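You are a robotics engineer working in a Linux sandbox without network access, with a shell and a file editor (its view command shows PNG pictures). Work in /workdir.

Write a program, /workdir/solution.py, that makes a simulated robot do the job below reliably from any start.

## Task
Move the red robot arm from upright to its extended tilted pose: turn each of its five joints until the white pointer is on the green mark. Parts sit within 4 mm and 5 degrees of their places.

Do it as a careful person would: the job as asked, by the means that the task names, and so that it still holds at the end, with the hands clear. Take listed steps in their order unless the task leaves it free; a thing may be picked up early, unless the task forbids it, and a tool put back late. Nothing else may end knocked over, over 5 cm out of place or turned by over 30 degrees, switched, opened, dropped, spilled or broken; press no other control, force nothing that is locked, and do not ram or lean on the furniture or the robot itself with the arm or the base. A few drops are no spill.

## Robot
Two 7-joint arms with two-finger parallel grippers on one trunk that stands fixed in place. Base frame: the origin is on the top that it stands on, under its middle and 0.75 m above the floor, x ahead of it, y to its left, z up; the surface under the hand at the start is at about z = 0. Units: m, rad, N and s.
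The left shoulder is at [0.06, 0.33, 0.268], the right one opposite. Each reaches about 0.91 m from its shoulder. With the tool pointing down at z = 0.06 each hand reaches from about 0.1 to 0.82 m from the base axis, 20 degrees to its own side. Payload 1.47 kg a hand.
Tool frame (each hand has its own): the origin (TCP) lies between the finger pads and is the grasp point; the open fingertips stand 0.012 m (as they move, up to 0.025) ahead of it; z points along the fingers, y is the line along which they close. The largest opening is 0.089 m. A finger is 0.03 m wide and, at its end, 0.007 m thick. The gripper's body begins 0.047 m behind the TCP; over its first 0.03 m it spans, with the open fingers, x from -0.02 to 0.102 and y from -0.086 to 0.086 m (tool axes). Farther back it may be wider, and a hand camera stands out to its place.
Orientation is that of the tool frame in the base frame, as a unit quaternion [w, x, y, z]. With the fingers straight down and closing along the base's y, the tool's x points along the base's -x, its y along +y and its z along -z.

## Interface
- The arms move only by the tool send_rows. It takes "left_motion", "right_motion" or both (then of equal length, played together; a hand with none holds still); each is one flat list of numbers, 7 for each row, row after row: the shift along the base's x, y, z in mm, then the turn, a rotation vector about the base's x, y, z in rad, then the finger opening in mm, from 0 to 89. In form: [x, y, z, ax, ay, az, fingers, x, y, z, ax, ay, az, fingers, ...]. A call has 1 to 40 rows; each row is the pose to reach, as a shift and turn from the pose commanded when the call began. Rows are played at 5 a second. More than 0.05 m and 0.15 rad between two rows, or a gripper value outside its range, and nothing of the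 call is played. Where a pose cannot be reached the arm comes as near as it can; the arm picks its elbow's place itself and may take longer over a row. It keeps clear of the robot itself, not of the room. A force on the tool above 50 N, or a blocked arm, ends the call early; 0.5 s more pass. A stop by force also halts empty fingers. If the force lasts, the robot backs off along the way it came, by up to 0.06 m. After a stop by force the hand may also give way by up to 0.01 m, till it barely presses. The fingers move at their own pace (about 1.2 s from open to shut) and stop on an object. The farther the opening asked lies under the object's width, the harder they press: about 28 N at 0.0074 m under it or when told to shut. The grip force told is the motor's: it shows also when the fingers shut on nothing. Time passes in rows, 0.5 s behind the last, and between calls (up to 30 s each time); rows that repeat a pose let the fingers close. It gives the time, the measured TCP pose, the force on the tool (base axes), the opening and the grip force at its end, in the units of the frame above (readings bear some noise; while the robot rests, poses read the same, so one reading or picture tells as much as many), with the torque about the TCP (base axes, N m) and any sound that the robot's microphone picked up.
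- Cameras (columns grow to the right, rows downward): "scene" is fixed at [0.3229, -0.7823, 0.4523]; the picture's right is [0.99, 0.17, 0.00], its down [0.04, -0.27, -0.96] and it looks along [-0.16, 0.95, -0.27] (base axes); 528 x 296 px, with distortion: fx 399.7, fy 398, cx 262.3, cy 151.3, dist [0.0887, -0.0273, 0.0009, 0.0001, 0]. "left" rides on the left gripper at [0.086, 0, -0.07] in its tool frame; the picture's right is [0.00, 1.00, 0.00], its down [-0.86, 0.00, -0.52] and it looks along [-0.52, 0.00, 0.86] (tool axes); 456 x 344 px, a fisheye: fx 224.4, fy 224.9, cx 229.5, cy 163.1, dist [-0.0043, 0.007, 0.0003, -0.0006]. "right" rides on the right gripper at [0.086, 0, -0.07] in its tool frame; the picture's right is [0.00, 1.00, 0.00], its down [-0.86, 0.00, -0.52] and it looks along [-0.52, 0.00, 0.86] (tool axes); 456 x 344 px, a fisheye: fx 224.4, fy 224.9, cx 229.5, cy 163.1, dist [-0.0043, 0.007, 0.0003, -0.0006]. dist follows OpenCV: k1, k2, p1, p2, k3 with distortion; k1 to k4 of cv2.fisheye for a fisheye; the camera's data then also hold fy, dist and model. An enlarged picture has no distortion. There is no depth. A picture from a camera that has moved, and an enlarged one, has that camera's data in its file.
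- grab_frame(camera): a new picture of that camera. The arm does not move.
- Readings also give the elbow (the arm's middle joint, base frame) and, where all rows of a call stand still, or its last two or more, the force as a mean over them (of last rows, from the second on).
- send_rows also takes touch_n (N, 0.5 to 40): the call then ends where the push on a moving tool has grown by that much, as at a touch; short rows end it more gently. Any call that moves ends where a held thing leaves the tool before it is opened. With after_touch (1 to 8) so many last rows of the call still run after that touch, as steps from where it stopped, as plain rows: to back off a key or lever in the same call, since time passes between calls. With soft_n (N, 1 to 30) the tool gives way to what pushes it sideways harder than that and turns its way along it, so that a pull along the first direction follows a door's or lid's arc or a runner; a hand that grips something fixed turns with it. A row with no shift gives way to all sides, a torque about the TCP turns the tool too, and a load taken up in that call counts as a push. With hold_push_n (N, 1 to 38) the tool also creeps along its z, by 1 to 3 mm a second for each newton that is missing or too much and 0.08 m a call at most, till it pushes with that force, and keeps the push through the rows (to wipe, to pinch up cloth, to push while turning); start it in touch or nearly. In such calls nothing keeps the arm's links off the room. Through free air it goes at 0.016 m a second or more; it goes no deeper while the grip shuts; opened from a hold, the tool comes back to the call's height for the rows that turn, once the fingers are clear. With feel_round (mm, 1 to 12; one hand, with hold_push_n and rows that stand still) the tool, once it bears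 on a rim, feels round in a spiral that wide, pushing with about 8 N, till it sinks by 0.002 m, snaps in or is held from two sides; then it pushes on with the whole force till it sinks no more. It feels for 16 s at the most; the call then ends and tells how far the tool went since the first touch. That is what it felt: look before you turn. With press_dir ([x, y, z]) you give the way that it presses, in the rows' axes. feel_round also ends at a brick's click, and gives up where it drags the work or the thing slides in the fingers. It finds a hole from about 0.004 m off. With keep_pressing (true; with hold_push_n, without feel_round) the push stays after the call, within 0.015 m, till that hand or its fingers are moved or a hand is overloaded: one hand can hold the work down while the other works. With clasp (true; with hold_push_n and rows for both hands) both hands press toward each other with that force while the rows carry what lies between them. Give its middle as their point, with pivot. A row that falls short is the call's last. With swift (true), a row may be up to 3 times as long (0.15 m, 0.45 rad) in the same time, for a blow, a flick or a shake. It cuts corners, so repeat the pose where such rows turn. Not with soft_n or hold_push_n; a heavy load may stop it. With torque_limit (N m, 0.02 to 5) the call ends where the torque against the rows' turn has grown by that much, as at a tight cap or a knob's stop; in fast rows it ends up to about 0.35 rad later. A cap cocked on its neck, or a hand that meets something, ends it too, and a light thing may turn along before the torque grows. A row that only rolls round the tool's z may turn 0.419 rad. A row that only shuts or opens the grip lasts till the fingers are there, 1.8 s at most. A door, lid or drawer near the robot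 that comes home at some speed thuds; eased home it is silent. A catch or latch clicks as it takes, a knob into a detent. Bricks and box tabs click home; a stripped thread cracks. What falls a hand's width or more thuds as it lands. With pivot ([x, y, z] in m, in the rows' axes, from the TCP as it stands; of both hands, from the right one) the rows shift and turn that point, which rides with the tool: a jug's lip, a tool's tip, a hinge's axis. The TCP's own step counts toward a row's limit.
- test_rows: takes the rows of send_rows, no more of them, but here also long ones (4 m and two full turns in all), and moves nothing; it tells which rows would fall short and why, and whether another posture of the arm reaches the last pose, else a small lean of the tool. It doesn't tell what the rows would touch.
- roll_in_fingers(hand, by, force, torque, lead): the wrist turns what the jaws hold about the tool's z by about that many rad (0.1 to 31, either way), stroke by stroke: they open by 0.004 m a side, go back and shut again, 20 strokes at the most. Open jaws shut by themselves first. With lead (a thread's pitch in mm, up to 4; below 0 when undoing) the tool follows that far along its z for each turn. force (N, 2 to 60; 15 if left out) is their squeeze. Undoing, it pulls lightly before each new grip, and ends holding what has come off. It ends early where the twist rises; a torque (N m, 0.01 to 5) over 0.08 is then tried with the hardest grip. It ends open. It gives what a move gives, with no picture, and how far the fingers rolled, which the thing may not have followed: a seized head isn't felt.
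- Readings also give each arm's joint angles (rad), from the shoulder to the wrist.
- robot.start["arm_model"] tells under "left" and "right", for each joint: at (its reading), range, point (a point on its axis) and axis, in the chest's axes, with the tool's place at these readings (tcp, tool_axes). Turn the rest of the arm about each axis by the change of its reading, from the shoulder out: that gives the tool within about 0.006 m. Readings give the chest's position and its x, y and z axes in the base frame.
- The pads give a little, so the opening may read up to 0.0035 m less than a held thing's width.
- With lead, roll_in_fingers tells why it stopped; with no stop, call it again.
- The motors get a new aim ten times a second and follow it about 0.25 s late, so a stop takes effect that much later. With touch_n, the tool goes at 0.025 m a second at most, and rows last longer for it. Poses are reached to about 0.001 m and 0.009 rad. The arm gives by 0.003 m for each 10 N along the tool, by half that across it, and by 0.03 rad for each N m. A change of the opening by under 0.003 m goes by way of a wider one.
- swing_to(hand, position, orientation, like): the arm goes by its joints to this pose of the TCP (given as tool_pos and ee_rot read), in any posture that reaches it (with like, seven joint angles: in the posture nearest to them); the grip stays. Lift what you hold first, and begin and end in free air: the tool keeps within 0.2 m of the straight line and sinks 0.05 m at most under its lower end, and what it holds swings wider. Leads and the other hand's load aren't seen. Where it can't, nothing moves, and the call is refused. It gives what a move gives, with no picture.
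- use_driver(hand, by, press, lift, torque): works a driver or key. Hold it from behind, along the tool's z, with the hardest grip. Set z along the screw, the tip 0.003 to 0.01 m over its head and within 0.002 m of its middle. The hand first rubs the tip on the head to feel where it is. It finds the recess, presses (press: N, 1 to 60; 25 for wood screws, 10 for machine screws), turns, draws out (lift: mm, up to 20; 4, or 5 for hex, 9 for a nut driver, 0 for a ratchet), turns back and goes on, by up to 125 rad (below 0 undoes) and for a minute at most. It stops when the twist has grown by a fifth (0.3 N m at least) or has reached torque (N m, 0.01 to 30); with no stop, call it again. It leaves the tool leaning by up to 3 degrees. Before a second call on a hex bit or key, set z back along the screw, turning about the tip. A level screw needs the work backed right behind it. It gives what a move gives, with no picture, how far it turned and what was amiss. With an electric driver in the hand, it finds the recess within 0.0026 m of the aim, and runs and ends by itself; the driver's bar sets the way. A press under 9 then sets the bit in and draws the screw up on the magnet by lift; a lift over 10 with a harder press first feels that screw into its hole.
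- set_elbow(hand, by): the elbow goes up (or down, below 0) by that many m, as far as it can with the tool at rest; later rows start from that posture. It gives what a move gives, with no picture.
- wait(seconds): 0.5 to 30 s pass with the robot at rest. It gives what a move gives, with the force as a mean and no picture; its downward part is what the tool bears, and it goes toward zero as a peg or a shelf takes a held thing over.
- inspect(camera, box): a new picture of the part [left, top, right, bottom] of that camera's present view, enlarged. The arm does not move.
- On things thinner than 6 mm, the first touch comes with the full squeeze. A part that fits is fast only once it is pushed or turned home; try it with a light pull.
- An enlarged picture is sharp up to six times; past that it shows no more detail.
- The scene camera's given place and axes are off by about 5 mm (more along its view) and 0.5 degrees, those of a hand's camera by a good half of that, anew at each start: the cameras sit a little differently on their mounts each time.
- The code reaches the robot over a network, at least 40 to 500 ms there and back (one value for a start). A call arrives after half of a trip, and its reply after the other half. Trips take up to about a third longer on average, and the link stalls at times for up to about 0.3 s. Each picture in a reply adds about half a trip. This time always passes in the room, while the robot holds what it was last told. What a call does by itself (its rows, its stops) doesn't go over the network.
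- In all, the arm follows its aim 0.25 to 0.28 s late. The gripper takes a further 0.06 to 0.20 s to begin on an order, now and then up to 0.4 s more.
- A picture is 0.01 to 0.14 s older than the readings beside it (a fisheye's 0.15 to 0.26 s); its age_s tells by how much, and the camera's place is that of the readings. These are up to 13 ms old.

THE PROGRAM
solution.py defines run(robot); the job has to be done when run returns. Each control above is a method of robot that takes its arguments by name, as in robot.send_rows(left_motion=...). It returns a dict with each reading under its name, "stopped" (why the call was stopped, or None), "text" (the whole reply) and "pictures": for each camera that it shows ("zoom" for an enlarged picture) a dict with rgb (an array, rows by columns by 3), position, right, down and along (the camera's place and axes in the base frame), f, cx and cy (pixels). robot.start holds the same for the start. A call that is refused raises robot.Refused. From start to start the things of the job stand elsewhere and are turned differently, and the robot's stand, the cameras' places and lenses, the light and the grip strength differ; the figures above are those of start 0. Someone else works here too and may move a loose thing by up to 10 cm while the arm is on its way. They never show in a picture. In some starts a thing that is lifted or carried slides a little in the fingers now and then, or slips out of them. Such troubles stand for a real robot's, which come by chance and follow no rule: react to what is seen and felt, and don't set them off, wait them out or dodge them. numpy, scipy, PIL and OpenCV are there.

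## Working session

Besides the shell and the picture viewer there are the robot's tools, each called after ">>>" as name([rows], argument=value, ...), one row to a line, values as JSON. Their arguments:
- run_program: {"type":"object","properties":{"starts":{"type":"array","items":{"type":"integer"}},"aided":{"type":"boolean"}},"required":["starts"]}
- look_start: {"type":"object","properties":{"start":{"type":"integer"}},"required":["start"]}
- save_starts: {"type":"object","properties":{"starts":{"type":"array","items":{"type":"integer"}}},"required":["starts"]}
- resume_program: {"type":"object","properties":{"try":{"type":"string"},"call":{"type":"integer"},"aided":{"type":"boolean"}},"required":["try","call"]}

Start 0 reads:
clock: 0.0
left_tool_pos: [0.3856, 0.0695, 0.3355]
left_ee_rot: [0.0, 0.0, 1.0, 0.0]
left_ft_force: [-0.6, -0.2, -0.3]
left_ft_torque: [-0.01, 0.01, 0.01]
left_opening: 0.0888
left_grip_force: 0.0
left_joint angles: [0.599, -0.211, 0.068, 1.957, 0.014, 1.396, -2.48]
left_elbow: [0.0514, 0.3327, 0.5629]
right_tool_pos: [0.385, -0.2563, 0.3494]
right_ee_rot: [0.0, 0.0, 1.0, 0.0]
right_ft_force: [-0.3, 0.1, 0.1]
right_ft_torque: [0.02, 0.01, -0.02]
right_opening: 0.0888
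right_grip_force: 0.1
right_joint angles: [1.306, -0.742, -0.714, 2.124, -0.459, 1.618, -2.428]
right_elbow: [0.0486, -0.5016, 0.5098]
chest position: [-0.0, -0.0001, 0.2678]
chest axes: [[1.0, -0.0002, 0.0], [0.0002, 1.0, 0.0], [0.0, 0.0, 1.0]]
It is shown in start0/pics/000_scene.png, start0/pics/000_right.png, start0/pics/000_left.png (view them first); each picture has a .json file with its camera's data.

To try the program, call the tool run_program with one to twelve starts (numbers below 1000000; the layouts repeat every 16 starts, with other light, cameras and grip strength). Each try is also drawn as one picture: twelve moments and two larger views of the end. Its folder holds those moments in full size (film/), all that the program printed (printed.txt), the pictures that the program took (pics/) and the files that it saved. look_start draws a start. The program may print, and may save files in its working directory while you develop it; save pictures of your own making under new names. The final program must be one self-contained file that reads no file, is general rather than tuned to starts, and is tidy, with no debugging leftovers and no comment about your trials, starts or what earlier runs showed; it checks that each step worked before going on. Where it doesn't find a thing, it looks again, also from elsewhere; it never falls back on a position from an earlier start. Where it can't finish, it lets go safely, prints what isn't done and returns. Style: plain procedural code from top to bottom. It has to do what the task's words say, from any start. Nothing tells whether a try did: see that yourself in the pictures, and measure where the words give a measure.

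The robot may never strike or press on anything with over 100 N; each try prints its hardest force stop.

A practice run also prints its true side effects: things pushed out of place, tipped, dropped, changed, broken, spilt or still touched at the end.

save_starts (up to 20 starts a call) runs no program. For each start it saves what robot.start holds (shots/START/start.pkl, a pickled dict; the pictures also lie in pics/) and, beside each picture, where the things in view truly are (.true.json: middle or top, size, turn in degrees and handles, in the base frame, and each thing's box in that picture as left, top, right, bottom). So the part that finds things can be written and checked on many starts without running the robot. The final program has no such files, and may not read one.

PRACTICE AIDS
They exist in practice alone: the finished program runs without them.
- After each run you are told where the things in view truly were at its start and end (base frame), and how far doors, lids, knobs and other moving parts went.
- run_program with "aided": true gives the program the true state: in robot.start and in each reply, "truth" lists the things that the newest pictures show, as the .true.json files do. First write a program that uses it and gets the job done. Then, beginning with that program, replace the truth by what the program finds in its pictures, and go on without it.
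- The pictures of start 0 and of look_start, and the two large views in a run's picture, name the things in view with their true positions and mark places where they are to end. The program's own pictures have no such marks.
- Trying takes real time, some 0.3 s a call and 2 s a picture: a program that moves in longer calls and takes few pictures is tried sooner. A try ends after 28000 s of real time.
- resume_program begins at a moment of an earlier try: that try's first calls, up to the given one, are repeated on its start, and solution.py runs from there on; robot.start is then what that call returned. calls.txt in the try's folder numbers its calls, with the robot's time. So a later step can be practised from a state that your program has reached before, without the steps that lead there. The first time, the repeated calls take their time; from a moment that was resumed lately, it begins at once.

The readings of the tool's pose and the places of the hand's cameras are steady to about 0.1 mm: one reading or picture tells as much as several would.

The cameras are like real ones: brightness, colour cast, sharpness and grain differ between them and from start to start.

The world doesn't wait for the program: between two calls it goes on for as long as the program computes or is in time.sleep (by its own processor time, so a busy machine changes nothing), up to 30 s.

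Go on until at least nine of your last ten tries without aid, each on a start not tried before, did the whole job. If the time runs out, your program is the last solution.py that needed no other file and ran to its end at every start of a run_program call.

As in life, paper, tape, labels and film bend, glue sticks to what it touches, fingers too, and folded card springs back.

```bash
cd /workdir; ls -laR . | head -50; cat start0/pics/*.json; nproc; free -g
```

```text
.:
total 16
drwxr-xr-x  4 agent agent 4096 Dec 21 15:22 .
drwxr-xr-x 22 root  root  4096 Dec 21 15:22 ..
drwxr-xr-x  2 agent agent 4096 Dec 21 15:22 pics
drwxr-xr-x  3 agent agent 4096 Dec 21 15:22 start0

./pics:
total 8
drwxr-xr-x 2 agent agent 4096 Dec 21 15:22 .
drwxr-xr-x 4 agent agent 4096 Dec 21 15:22 ..

./start0:
total 12
drwxr-xr-x 3 agent agent 4096 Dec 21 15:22 .
drwxr-xr-x 4 agent agent 4096 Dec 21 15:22 ..
drwxr-xr-x 2 agent agent 4096 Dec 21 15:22 pics

./start0/pics:
total 712
drwxr-xr-x 2 agent agent   4096 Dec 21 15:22 .
drwxr-xr-x 3 agent agent   4096 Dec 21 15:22 ..
-rw-r--r-- 1 agent agent    270 Jan  1  1970 000_left.json
-rw-r--r-- 1 agent agent 233572 Jan  1  1970 000_left.png
-rw-r--r-- 1 agent agent    270 Jan  1  1970 000_right.json
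-rw-r--r-- 1 agent agent 234634 Jan  1  1970 000_right.png
-rw-r--r-- 1 agent agent    274 Jan  1  1970 000_scene.json
-rw-r--r-- 1 agent agent 230660 Jan  1  1970 000_scene.png
{"position": [0.2985, 0.0691, 0.4063], "right": [-0.001, 1.0, 0.0001], "down": [0.8556, 0.0008, 0.5177], "along": [0.5177, 0.0006, -0.8556], "f": 224.4, "cx": 229.5, "cy": 163.1, "fy": 224.9, "dist": [-0.0043, 0.007, 0.0003, -0.0006], "model": "fisheye", "age_s": 0.179}{"position": [0.299, -0.2569, 0.4194], "right": [-0.0013, 1.0, 0.0004], "down": [0.8554, 0.0009, 0.5178], "along": [0.5178, 0.001, -0.8554], "f": 224.4, "cx": 229.5, "cy": 163.1, "fy": 224.9, "dist": [-0.0043, 0.007, 0.0003, -0.0006], "model": "fisheye", "age_s": 0.184}{"position": [0.3229, -0.7823, 0.4523], "right": [0.986, 0.1665, 0.0], "down": [0.045, -0.2667, -0.9627], "along": [-0.1603, 0.9493, -0.2704], "f": 399.7, "cx": 262.3, "cy": 151.3, "fy": 398.0, "dist": [0.0887, -0.0273, 0.0009, 0.0001, 0], "model": "radial", "age_s": 0.063}2
               total        used        free      shared  buff/cache   available
Mem:               3           0           3           0           0           3
Swap:              0           0           0
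```

View /workdir/start0/pics/000_scene.png

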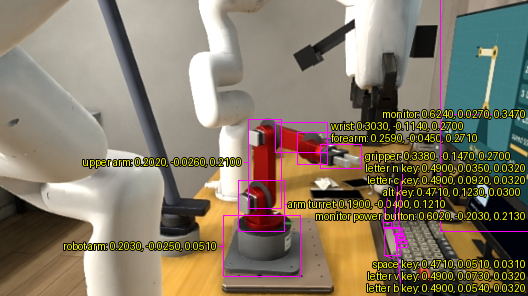

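View /workdir/start0/pics/000_right.png

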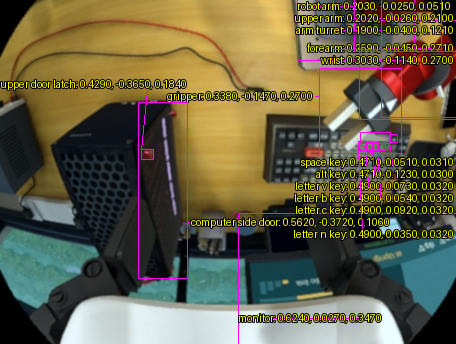

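View /workdir/start0/pics/000_left.png

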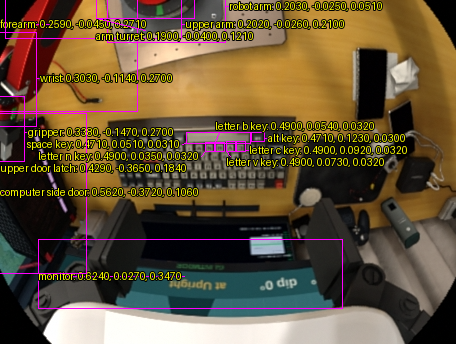

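>>> save_starts(starts=[0,1,2,3,4,5,6,7,8,9,10,11,12,13,14,15])

```text
shots/0: start.pkl, pics/000_scene.true.json, pics/000_right.true.json, pics/000_left.true.json
shots/1: start.pkl, pics/000_scene.true.json, pics/000_right.true.json, pics/000_left.true.json
shots/2: start.pkl, pics/000_scene.true.json, pics/000_right.true.json, pics/000_left.true.json
shots/3: start.pkl, pics/000_scene.true.json, pics/000_right.true.json, pics/000_left.true.json
shots/4: start.pkl, pics/000_scene.true.json, pics/000_right.true.json, pics/000_left.true.json
shots/5: start.pkl, pics/000_scene.true.json, pics/000_right.true.json, pics/000_left.true.json
shots/6: start.pkl, pics/000_scene.true.json, pics/000_right.true.json, pics/000_left.true.json
shots/7: start.pkl, pics/000_scene.true.json, pics/000_right.true.json, pics/000_left.true.json
shots/8: start.pkl, pics/000_scene.true.json, pics/000_right.true.json, pics/000_left.true.json
shots/9: start.pkl, pics/000_scene.true.json, pics/000_right.true.json, pics/000_left.true.json
shots/10: start.pkl, pics/000_scene.true.json, pics/000_right.true.json, pics/000_left.true.json
shots/11: start.pkl, pics/000_scene.true.json, pics/000_right.true.json, pics/000_left.true.json
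shots/12: start.pkl, pics/000_scene.true.json, pics/000_right.true.json, pics/000_left.true.json
shots/13: start.pkl, pics/000_scene.true.json, pics/000_right.true.json, pics/000_left.true.json
shots/14: start.pkl, pics/000_scene.true.json, pics/000_right.true.json, pics/000_left.true.json
shots/15: start.pkl, pics/000_scene.true.json, pics/000_right.true.json, pics/000_left.true.json
```

>>> look_start(start=1)

```text
clock: 0.0
left_tool_pos: [0.3472, 0.181, 0.347]
left_ee_rot: [0.002, 0.0, 1.0, 0.0]
left_ft_force: [-0.4, 0.1, 0.3]
left_ft_torque: [0.02, 0.04, 0.03]
left_opening: 0.0887
left_grip_force: 0.1
left_joint angles: [1.065, -0.59, -0.417, 2.18, -0.23, 1.511, -2.416]
left_elbow: [0.0193, 0.446, 0.5422]
right_tool_pos: [0.3701, -0.1284, 0.3786]
right_ee_rot: [0.0, 0.0, 1.0, 0.0]
right_ft_force: [-0.2, -0.1, -0.2]
right_ft_torque: [-0.02, 0.01, 0.0]
right_opening: 0.089
right_grip_force: 0.2
right_joint angles: [1.019, -0.379, -0.344, 1.958, -0.126, 1.541, -2.44]
right_elbow: [0.0421, -0.39, 0.5586]
chest position: [0.0, -0.0001, 0.268]
chest axes: [[1.0, -0.0002, 0.0], [0.0002, 1.0, 0.0], [0.0, 0.0, 1.0]]
pictures: runs/002_start1/pics/000_scene.png, runs/002_start1/pics/000_right.png, runs/002_start1/pics/000_left.png
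```

```bash
cd /workdir; ls -R shots/0 runs; for c in scene left right; do cat shots/0/pics/000_$c.true.json; echo; done; python -c "
import pickle
s=pickle.load(open('shots/0/start.pkl','rb'))
for k,v in s.items():
    if k!='pictures': print(k, repr(v))
for k,v in s['pictures'].items(): print(k,{a:(b if a!='rgb' else b.shape) for a,b in v.items()})
"; pip list 2>/dev/null; python --version
```

```text
runs:
002_start1

runs/002_start1:
pics

runs/002_start1/pics:
000_left.json
000_left.png
000_right.json
000_right.png
000_scene.json
000_scene.png

shots/0:
pics
start.pkl

shots/0/pics:
000_left.json
000_left.png
000_left.true.json
000_right.json
000_right.png
000_right.true.json
000_scene.json
000_scene.png
000_scene.true.json
{"time_s": 0.0, "things": [{"name": "robot arm", "centre": [0.203, -0.025, 0.051], "size": [0.17, 0.15, 0.07], "yaw": 93.0, "tilt": 0, "foot_top_z": [0.016, 0.086], "box": [223, 215, 300, 276]}, {"name": "gripper", "centre": [0.338, -0.147, 0.27], "handles": [[0.339, -0.148, 0.27]], "moves": "turns", "axis": [-0.74, 0.67, 0.01], "pivot": [0.325, -0.135, 0.27], "now": -0.0, "shut_open": [-30.0, 150.0], "box": [320, 144, 361, 168]}, {"name": "forearm", "centre": [0.259, -0.045, 0.271], "handles": [[0.263, -0.048, 0.271]], "moves": "turns", "axis": [-0.67, -0.74, 0.0], "pivot": [0.203, -0.025, 0.271], "now": -0.4, "shut_open": [-30.0, 80.0], "box": [275, 122, 327, 152]}, {"name": "wrist", "centre": [0.303, -0.114, 0.27], "handles": [[0.311, -0.122, 0.27]], "moves": "turns", "axis": [-0.67, -0.74, 0.0], "pivot": [0.292, -0.106, 0.27], "now": -0.1, "shut_open": [-90.0, 60.0], "box": [297, 132, 327, 164]}, {"name": "upper door latch", "centre": [0.429, -0.365, 0.184], "handles": [[0.431, -0.36, 0.184]], "moves": "turns", "axis": [-0.03, -1.0, 0.0], "pivot":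 [0.43, -0.371, 0.184], "now": 0.0, "shut_open": [0.0, 90.0]}, {"name": "upper arm", "centre": [0.202, -0.026, 0.21], "handles": [[0.203, -0.025, 0.206]], "moves": "turns", "axis": [-0.67, -0.74, 0.0], "pivot": [0.203, -0.025, 0.141], "now": -0.0, "shut_open": [-70.0, 25.0], "box": [248, 119, 281, 208]}, {"name": "monitor", "centre": [0.624, 0.027, 0.347], "handles": [[0.612, 0.285, 0.321]], "moves": "turns", "axis": [0.0, 0.0, 1.0], "pivot": [0.68, 0.026, 0.354], "now": 0.0, "shut_open": [-12.0, 12.0], "box": [440, -3, 543, 231]}, {"name": "monitor power button", "centre": [0.602, -0.203, 0.213], "handles": [[0.601, -0.203, 0.213]], "moves": "slides", "axis": [1.0, 0.0, 0.0], "now": -0.0, "shut_open": [0.0, 0.002], "box": [528, 213, 533, 220]}, {"name": "arm turret", "centre": [0.19, -0.04, 0.121], "handles": [[0.18, -0.051, 0.141]], "moves": "turns", "axis": [0.0, 0.0, 1.0], "pivot": [0.203, -0.025, 0.086], "now": 45.0, "shut_open": [-100.0, 100.0], "box": [238, 180, 284, 231]}, {"name": "space key", "centre": [0.471, 0.051, 0.031], "handles": [[0.471, 0.051, 0.035]], "moves": "slides", "axis": [0.07, 0.0, -1.0], "now": -0.0, "shut_open": [0.0, 0.004], "box": [384, 227, 400, 255]}, {"name": "alt key", "centre": [0.471, 0.123, 0.03], "handles": [[0.47, 0.123, 0.035]], "moves": "slides", "axis": [0.07, 0.0, -1.0], "now": -0.0, "shut_open": [0.0, 0.004], "box": [383, 222, 391, 228]}, {"name": "letter v key", "centre": [0.49, 0.073, 0.032], "handles": [[0.489, 0.073, 0.036]], "moves": "slides", "axis": [0.07, 0.0, -1.0], "now": -0.0, "shut_open": [0.0, 0.004], "box": [395, 233, 403, 239]}, {"name": "letter b key", "centre": [0.49, 0.054, 0.032], "handles": [[0.49, 0.054, 0.036]], "moves": "slides", "axis": [0.07, 0.0, -1.0], "now": -0.0, "shut_open": [0.0, 0.004], "box": [396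, 236, 405, 243]}, {"name": "letter c key", "centre": [0.49, 0.092, 0.032], "handles": [[0.489, 0.092, 0.036]], "moves": "slides", "axis": [0.07, 0.0, -1.0], "now": -0.0, "shut_open": [0.0, 0.004], "box": [393, 228, 402, 234]}, {"name": "computer side door", "centre": [0.562, -0.372, 0.106], "handles": [[0.431, -0.36, 0.184]], "moves": "turns", "axis": [0.0, 0.0, -1.0], "pivot": [0.712, -0.377, 0.0], "now": 0.0, "shut_open": [0.0, 50.0]}, {"name": "letter n key", "centre": [0.49, 0.035, 0.032], "handles": [[0.49, 0.035, 0.036]], "moves": "slides", "axis": [0.07, 0.0, -1.0], "now": -0.0, "shut_open": [0.0, 0.004], "box": [397, 240, 407, 247]}]}
{"time_s": 0.0, "things": [{"name": "robot arm", "centre": [0.203, -0.025, 0.051], "size": [0.17, 0.15, 0.07], "yaw": 93.0, "tilt": 0, "foot_top_z": [0.016, 0.086], "box": [107, -61, 225, 42]}, {"name": "gripper", "centre": [0.338, -0.147, 0.27], "handles": [[0.339, -0.148, 0.27]], "moves": "turns", "axis": [-0.74, 0.67, 0.01], "pivot": [0.325, -0.135, 0.27], "now": -0.0, "shut_open": [-30.0, 150.0], "box": [-20, 96, 24, 161]}, {"name": "forearm", "centre": [0.259, -0.045, 0.271], "handles": [[0.263, -0.048, 0.271]], "moves": "turns", "axis": [-0.67, -0.74, 0.0], "pivot": [0.203, -0.025, 0.271], "now": -0.4, "shut_open": [-30.0, 80.0], "box": [-4, -82, 137, 111]}, {"name": "wrist", "centre": [0.303, -0.114, 0.27], "handles": [[0.311, -0.122, 0.27]], "moves": "turns", "axis": [-0.67, -0.74, 0.0], "pivot": [0.292, -0.106, 0.27], "now": -0.1, "shut_open": [-90.0, 60.0], "box": [-20, 32, 36, 126]}, {"name": "upper door latch", "centre": [0.429, -0.365, 0.184], "handles": [[0.431, -0.36, 0.184]], "moves": "turns", "axis": [-0.03, -1.0, 0.0], "pivot": [0.43, -0.371, 0.184], "now": 0.0, "shut_open": [0.0, 90.0], "box": [-8, 158, -1, 166]},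 {"name": "upper arm", "centre": [0.202, -0.026, 0.21], "handles": [[0.203, -0.025, 0.206]], "moves": "turns", "axis": [-0.67, -0.74, 0.0], "pivot": [0.203, -0.025, 0.141], "now": -0.0, "shut_open": [-70.0, 25.0], "box": [5, -90, 181, 38]}, {"name": "monitor", "centre": [0.624, 0.027, 0.347], "handles": [[0.612, 0.285, 0.321]], "moves": "turns", "axis": [0.0, 0.0, 1.0], "pivot": [0.68, 0.026, 0.354], "now": 0.0, "shut_open": [-12.0, 12.0], "box": [38, 239, 342, 308]}, {"name": "monitor power button", "centre": [0.602, -0.203, 0.213], "handles": [[0.601, -0.203, 0.213]], "moves": "slides", "axis": [1.0, 0.0, 0.0], "now": -0.0, "shut_open": [0.0, 0.002]}, {"name": "arm turret", "centre": [0.19, -0.04, 0.121], "handles": [[0.18, -0.051, 0.141]], "moves": "turns", "axis": [0.0, 0.0, 1.0], "pivot": [0.203, -0.025, 0.086], "now": 45.0, "shut_open": [-100.0, 100.0], "box": [96, -71, 194, 18]}, {"name": "space key", "centre": [0.471, 0.051, 0.031], "handles": [[0.471, 0.051, 0.035]], "moves": "slides", "axis": [0.07, 0.0, -1.0], "now": -0.0, "shut_open": [0.0, 0.004], "box": [186, 132, 250, 143]}, {"name": "alt key", "centre": [0.471, 0.123, 0.03], "handles": [[0.47, 0.123, 0.035]], "moves": "slides", "axis": [0.07, 0.0, -1.0], "now": -0.0, "shut_open": [0.0, 0.004], "box": [251, 132, 264, 141]}, {"name": "letter v key", "centre": [0.49, 0.073, 0.032], "handles": [[0.489, 0.073, 0.036]], "moves": "slides", "axis": [0.07, 0.0, -1.0], "now": -0.0, "shut_open": [0.0, 0.004], "box": [226, 141, 235, 151]}, {"name": "letter b key", "centre": [0.49, 0.054, 0.032], "handles": [[0.49, 0.054, 0.036]], "moves": "slides", "axis": [0.07, 0.0, -1.0], "now": -0.0, "shut_open": [0.0, 0.004], "box": [215, 142, 224, 151]}, {"name": "letter c key", "centre": [0.49, 0.092, 0.032], "handles": [[0.489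, 0.092, 0.036]], "moves": "slides", "axis": [0.07, 0.0, -1.0], "now": -0.0, "shut_open": [0.0, 0.004], "box": [236, 141, 245, 151]}, {"name": "computer side door", "centre": [0.562, -0.372, 0.106], "handles": [[0.431, -0.36, 0.184]], "moves": "turns", "axis": [0.0, 0.0, -1.0], "pivot": [0.712, -0.377, 0.0], "now": 0.0, "shut_open": [0.0, 50.0], "box": [-13, 113, 86, 273]}, {"name": "letter n key", "centre": [0.49, 0.035, 0.032], "handles": [[0.49, 0.035, 0.036]], "moves": "slides", "axis": [0.07, 0.0, -1.0], "now": -0.0, "shut_open": [0.0, 0.004], "box": [205, 142, 214, 151]}]}
{"time_s": 0.0, "things": [{"name": "robot arm", "centre": [0.203, -0.025, 0.051], "size": [0.17, 0.15, 0.07], "yaw": 93.0, "tilt": 0, "foot_top_z": [0.016, 0.086], "box": [297, -48, 414, 60]}, {"name": "gripper", "centre": [0.338, -0.147, 0.27], "handles": [[0.339, -0.148, 0.27]], "moves": "turns", "axis": [-0.74, 0.67, 0.01], "pivot": [0.325, -0.135, 0.27], "now": -0.0, "shut_open": [-30.0, 150.0], "box": [319, 68, 401, 153]}, {"name": "forearm", "centre": [0.259, -0.045, 0.271], "handles": [[0.263, -0.048, 0.271]], "moves": "turns", "axis": [-0.67, -0.74, 0.0], "pivot": [0.203, -0.025, 0.271], "now": -0.4, "shut_open": [-30.0, 80.0], "box": [381, -17, 483, 117]}, {"name": "wrist", "centre": [0.303, -0.114, 0.27], "handles": [[0.311, -0.122, 0.27]], "moves": "turns", "axis": [-0.67, -0.74, 0.0], "pivot": [0.292, -0.106, 0.27], "now": -0.1, "shut_open": [-90.0, 60.0], "box": [359, 20, 459, 119]}, {"name": "upper door latch", "centre": [0.429, -0.365, 0.184], "handles": [[0.431, -0.36, 0.184]], "moves": "turns", "axis": [-0.03, -1.0, 0.0], "pivot": [0.43, -0.371, 0.184], "now": 0.0, "shut_open": [0.0, 90.0], "box": [141, 149, 153, 159]}, {"name": "upper arm", "centre": [0.202, -0.026, 0.21], "handles":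 [[0.203, -0.025, 0.206]], "moves": "turns", "axis": [-0.67, -0.74, 0.0], "pivot": [0.203, -0.025, 0.141], "now": -0.0, "shut_open": [-70.0, 25.0], "box": [354, -60, 469, 51]}, {"name": "monitor", "centre": [0.624, 0.027, 0.347], "handles": [[0.612, 0.285, 0.321]], "moves": "turns", "axis": [0.0, 0.0, 1.0], "pivot": [0.68, 0.026, 0.354], "now": 0.0, "shut_open": [-12.0, 12.0], "box": [238, 213, 482, 419]}, {"name": "monitor power button", "centre": [0.602, -0.203, 0.213], "handles": [[0.601, -0.203, 0.213]], "moves": "slides", "axis": [1.0, 0.0, 0.0], "now": -0.0, "shut_open": [0.0, 0.002]}, {"name": "arm turret", "centre": [0.19, -0.04, 0.121], "handles": [[0.18, -0.051, 0.141]], "moves": "turns", "axis": [0.0, 0.0, 1.0], "pivot": [0.203, -0.025, 0.086], "now": 45.0, "shut_open": [-100.0, 100.0], "box": [333, -60, 441, 49]}, {"name": "space key", "centre": [0.471, 0.051, 0.031], "handles": [[0.471, 0.051, 0.035]], "moves": "slides", "axis": [0.07, 0.0, -1.0], "now": -0.0, "shut_open": [0.0, 0.004], "box": [360, 132, 390, 143]}, {"name": "alt key", "centre": [0.471, 0.123, 0.03], "handles": [[0.47, 0.123, 0.035]], "moves": "slides", "axis": [0.07, 0.0, -1.0], "now": -0.0, "shut_open": [0.0, 0.004], "box": [389, 134, 397, 142]}, {"name": "letter v key", "centre": [0.49, 0.073, 0.032], "handles": [[0.489, 0.073, 0.036]], "moves": "slides", "axis": [0.07, 0.0, -1.0], "now": -0.0, "shut_open": [0.0, 0.004], "box": [372, 142, 378, 150]}, {"name": "letter b key", "centre": [0.49, 0.054, 0.032], "handles": [[0.49, 0.054, 0.036]], "moves": "slides", "axis": [0.07, 0.0, -1.0], "now": -0.0, "shut_open": [0.0, 0.004], "box": [365, 142, 373, 150]}, {"name": "letter c key", "centre": [0.49, 0.092, 0.032], "handles": [[0.489, 0.092, 0.036]], "moves": "slides", "axis": [0.07, 0.0, -1.0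], "now": -0.0, "shut_open": [0.0, 0.004], "box": [377, 141, 385, 150]}, {"name": "computer side door", "centre": [0.562, -0.372, 0.106], "handles": [[0.431, -0.36, 0.184]], "moves": "turns", "axis": [0.0, 0.0, -1.0], "pivot": [0.712, -0.377, 0.0], "now": 0.0, "shut_open": [0.0, 50.0], "box": [138, 102, 187, 278]}, {"name": "letter n key", "centre": [0.49, 0.035, 0.032], "handles": [[0.49, 0.035, 0.036]], "moves": "slides", "axis": [0.07, 0.0, -1.0], "now": -0.0, "shut_open": [0.0, 0.004], "box": [358, 141, 366, 150]}]}
stopped None
text 'clock: 0.0\nleft_tool_pos: [0.3856, 0.0695, 0.3355]\nleft_ee_rot: [0.0, 0.0, 1.0, 0.0]\nleft_ft_force: [-0.6, -0.2, -0.3]\nleft_ft_torque: [-0.01, 0.01, 0.01]\nleft_opening: 0.0888\nleft_grip_force: 0.0\nleft_joint angles: [0.599, -0.211, 0.068, 1.957, 0.014, 1.396, -2.48]\nleft_elbow: [0.0514, 0.3327, 0.5629]\nright_tool_pos: [0.385, -0.2563, 0.3494]\nright_ee_rot: [0.0, 0.0, 1.0, 0.0]\nright_ft_force: [-0.3, 0.1, 0.1]\nright_ft_torque: [0.02, 0.01, -0.02]\nright_opening: 0.0888\nright_grip_force: 0.1\nright_joint angles: [1.306, -0.742, -0.714, 2.124, -0.459, 1.618, -2.428]\nright_elbow: [0.0486, -0.5016, 0.5098]\nchest position: [-0.0, -0.0001, 0.2678]\nchest axes: [[1.0, -0.0002, 0.0], [0.0002, 1.0, 0.0], [0.0, 0.0, 1.0]]'
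clock 0.0
left_tool_pos [0.3856, 0.0695, 0.3355]
left_ee_rot [0.0, 0.0, 1.0, 0.0]
left_ft_force [-0.6, -0.2, -0.3]
left_ft_torque [-0.01, 0.01, 0.01]
left_opening 0.0888
left_grip_force 0.0
left_joint angles [0.599, -0.211, 0.068, 1.957, 0.014, 1.396, -2.48]
left_elbow [0.0514, 0.3327, 0.5629]
right_tool_pos [0.385, -0.2563, 0.3494]
right_ee_rot [0.0, 0.0, 1.0, 0.0]
right_ft_force [-0.3, 0.1, 0.1]
right_ft_torque [0.02, 0.01, -0.02]
right_opening 0.0888
right_grip_force 0.1
right_joint angles [1.306, -0.742, -0.714, 2.124, -0.459, 1.618, -2.428]
right_elbow [0.0486, -0.5016, 0.5098]
chest position [-0.0, -0.0001, 0.2678]
chest axes [[1.0, -0.0002, 0.0], [0.0002, 1.0, 0.0], [0.0, 0.0, 1.0]]
arm_model {'left': {'at': [0.59865, -0.21188, 0.06754, 1.95686, 0.01431, 1.39557, -2.47941], 'range': [[-3.05433, 3.05433], [-2.02458, 2.05949], [-3.05433, 3.05433], [-0.05236, 3.15905], [-3.05433, 3.05433], [-1.65806, 3.10669], [-3.05433, 3.05433]], 'point': [[0.06, 0.33, 0.0], [0.06, 0.33, 0.0], [0.0091, 0.3647, 0.2865], [0.0494, 0.3329, 0.2975], [0.3253, 0.1164, 0.3143], [0.3253, 0.1164, 0.3143], [0.3853, 0.0696, 0.2173]], 'axis': [[0.0, 0.0, -1.0], [0.5636, 0.8261, 0.0], [0.1737, -0.1185, -0.9776], [0.6168, 0.787, 0.0142], [-0.7766, 0.6055, 0.1738], [0.6149, 0.7886, 0.0001], [-0.0004, 0.0003, 1.0]], 'slides': [False, False, False, False, False, False, False], 'tcp': [0.3854, 0.0696, 0.0675], 'tool_axes': [[-1.0, 0.0001, -0.0004], [0.0001, 1.0, -0.0003], [0.0004, -0.0003, -1.0]]}, 'right': {'at': [1.30516, -0.74211, -0.71401, 2.12424, -0.4592, 1.6174, -2.42828], 'range': [[-3.05433, 3.05433], [-2.02458, 2.05949], [-3.05433, 3.05433], [-0.05236, 3.15905], [-3.05433, 3.05433], [-1.65806, 3.10669], [-3.05433, 3.05433]], 'point': [[0.06, -0.33, 0.0], [0.06, -0.33, 0.0], [0.008, -0.5211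, 0.216], [0.0489, -0.5019, 0.2428], [0.3275, -0.3061, 0.3283], [0.3275, -0.3061, 0.3283], [0.3851, -0.2563, 0.2314]], 'axis': [[0.0, 0.0, 1.0], [-0.9649, 0.2626, 0.0], [-0.1775, -0.6521, 0.7371], [-0.6024, 0.6642, 0.4426], [0.7553, 0.6537, 0.047], [-0.6544, 0.7561, -0.0001], [0.0004, 0.0002, -1.0]], 'slides': [False, False, False, False, False, False, False], 'tcp': [0.3851, -0.2563, 0.0816], 'tool_axes': [[-1.0, -0.0001, -0.0004], [-0.0001, 1.0, 0.0002], [0.0004, 0.0002, -1.0]]}}
scene {'position': array([ 0.3229, -0.7823,  0.4523]), 'right': array([0.986 , 0.1665, 0.    ]), 'down': array([ 0.045 , -0.2667, -0.9627]), 'along': array([-0.1603,  0.9493, -0.2704]), 'f': 399.7, 'cx': 262.3, 'cy': 151.3, 'fy': 398.0, 'dist': array([ 0.0887, -0.0273,  0.0009,  0.0001,  0.    ]), 'model': 'radial', 'age_s': 0.063, 'rgb': (296, 528, 3)}
right {'position': array([ 0.299 , -0.2569,  0.4194]), 'right': array([-1.3e-03,  1.0e+00,  4.0e-04]), 'down': array([0.8554, 0.0009, 0.5178]), 'along': array([ 0.5178,  0.001 , -0.8554]), 'f': 224.4, 'cx': 229.5, 'cy': 163.1, 'fy': 224.9, 'dist': array([-0.0043,  0.007 ,  0.0003, -0.0006]), 'model': 'fisheye', 'age_s': 0.184, 'rgb': (344, 456, 3)}
left {'position': array([0.2985, 0.0691, 0.4063]), 'right': array([-1.e-03,  1.e+00,  1.e-04]), 'down': array([8.556e-01, 8.000e-04, 5.177e-01]), 'along': array([ 5.177e-01,  6.000e-04, -8.556e-01]), 'f': 224.4, 'cx': 229.5, 'cy': 163.1, 'fy': 224.9, 'dist': array([-0.0043,  0.007 ,  0.0003, -0.0006]), 'model': 'fisheye', 'age_s': 0.179, 'rgb': (344, 456, 3)}
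Python 3.13.15
```

```bash
cd /workdir; mkdir -p w; python -c "
import pickle,cv2,numpy as np
for c in ['scene','left','right']:
  ims=[pickle.load(open(f'shots/{i}/start.pkl','rb'))['pictures'][c]['rgb'] for i in range(16)]
  m=np.vstack([np.hstack(ims[4*r:4*r+4]) for r in range(4)])
  cv2.imwrite(f'w/all_{c}.png',m[...,::-1])
"
```

```text
(no output)
```

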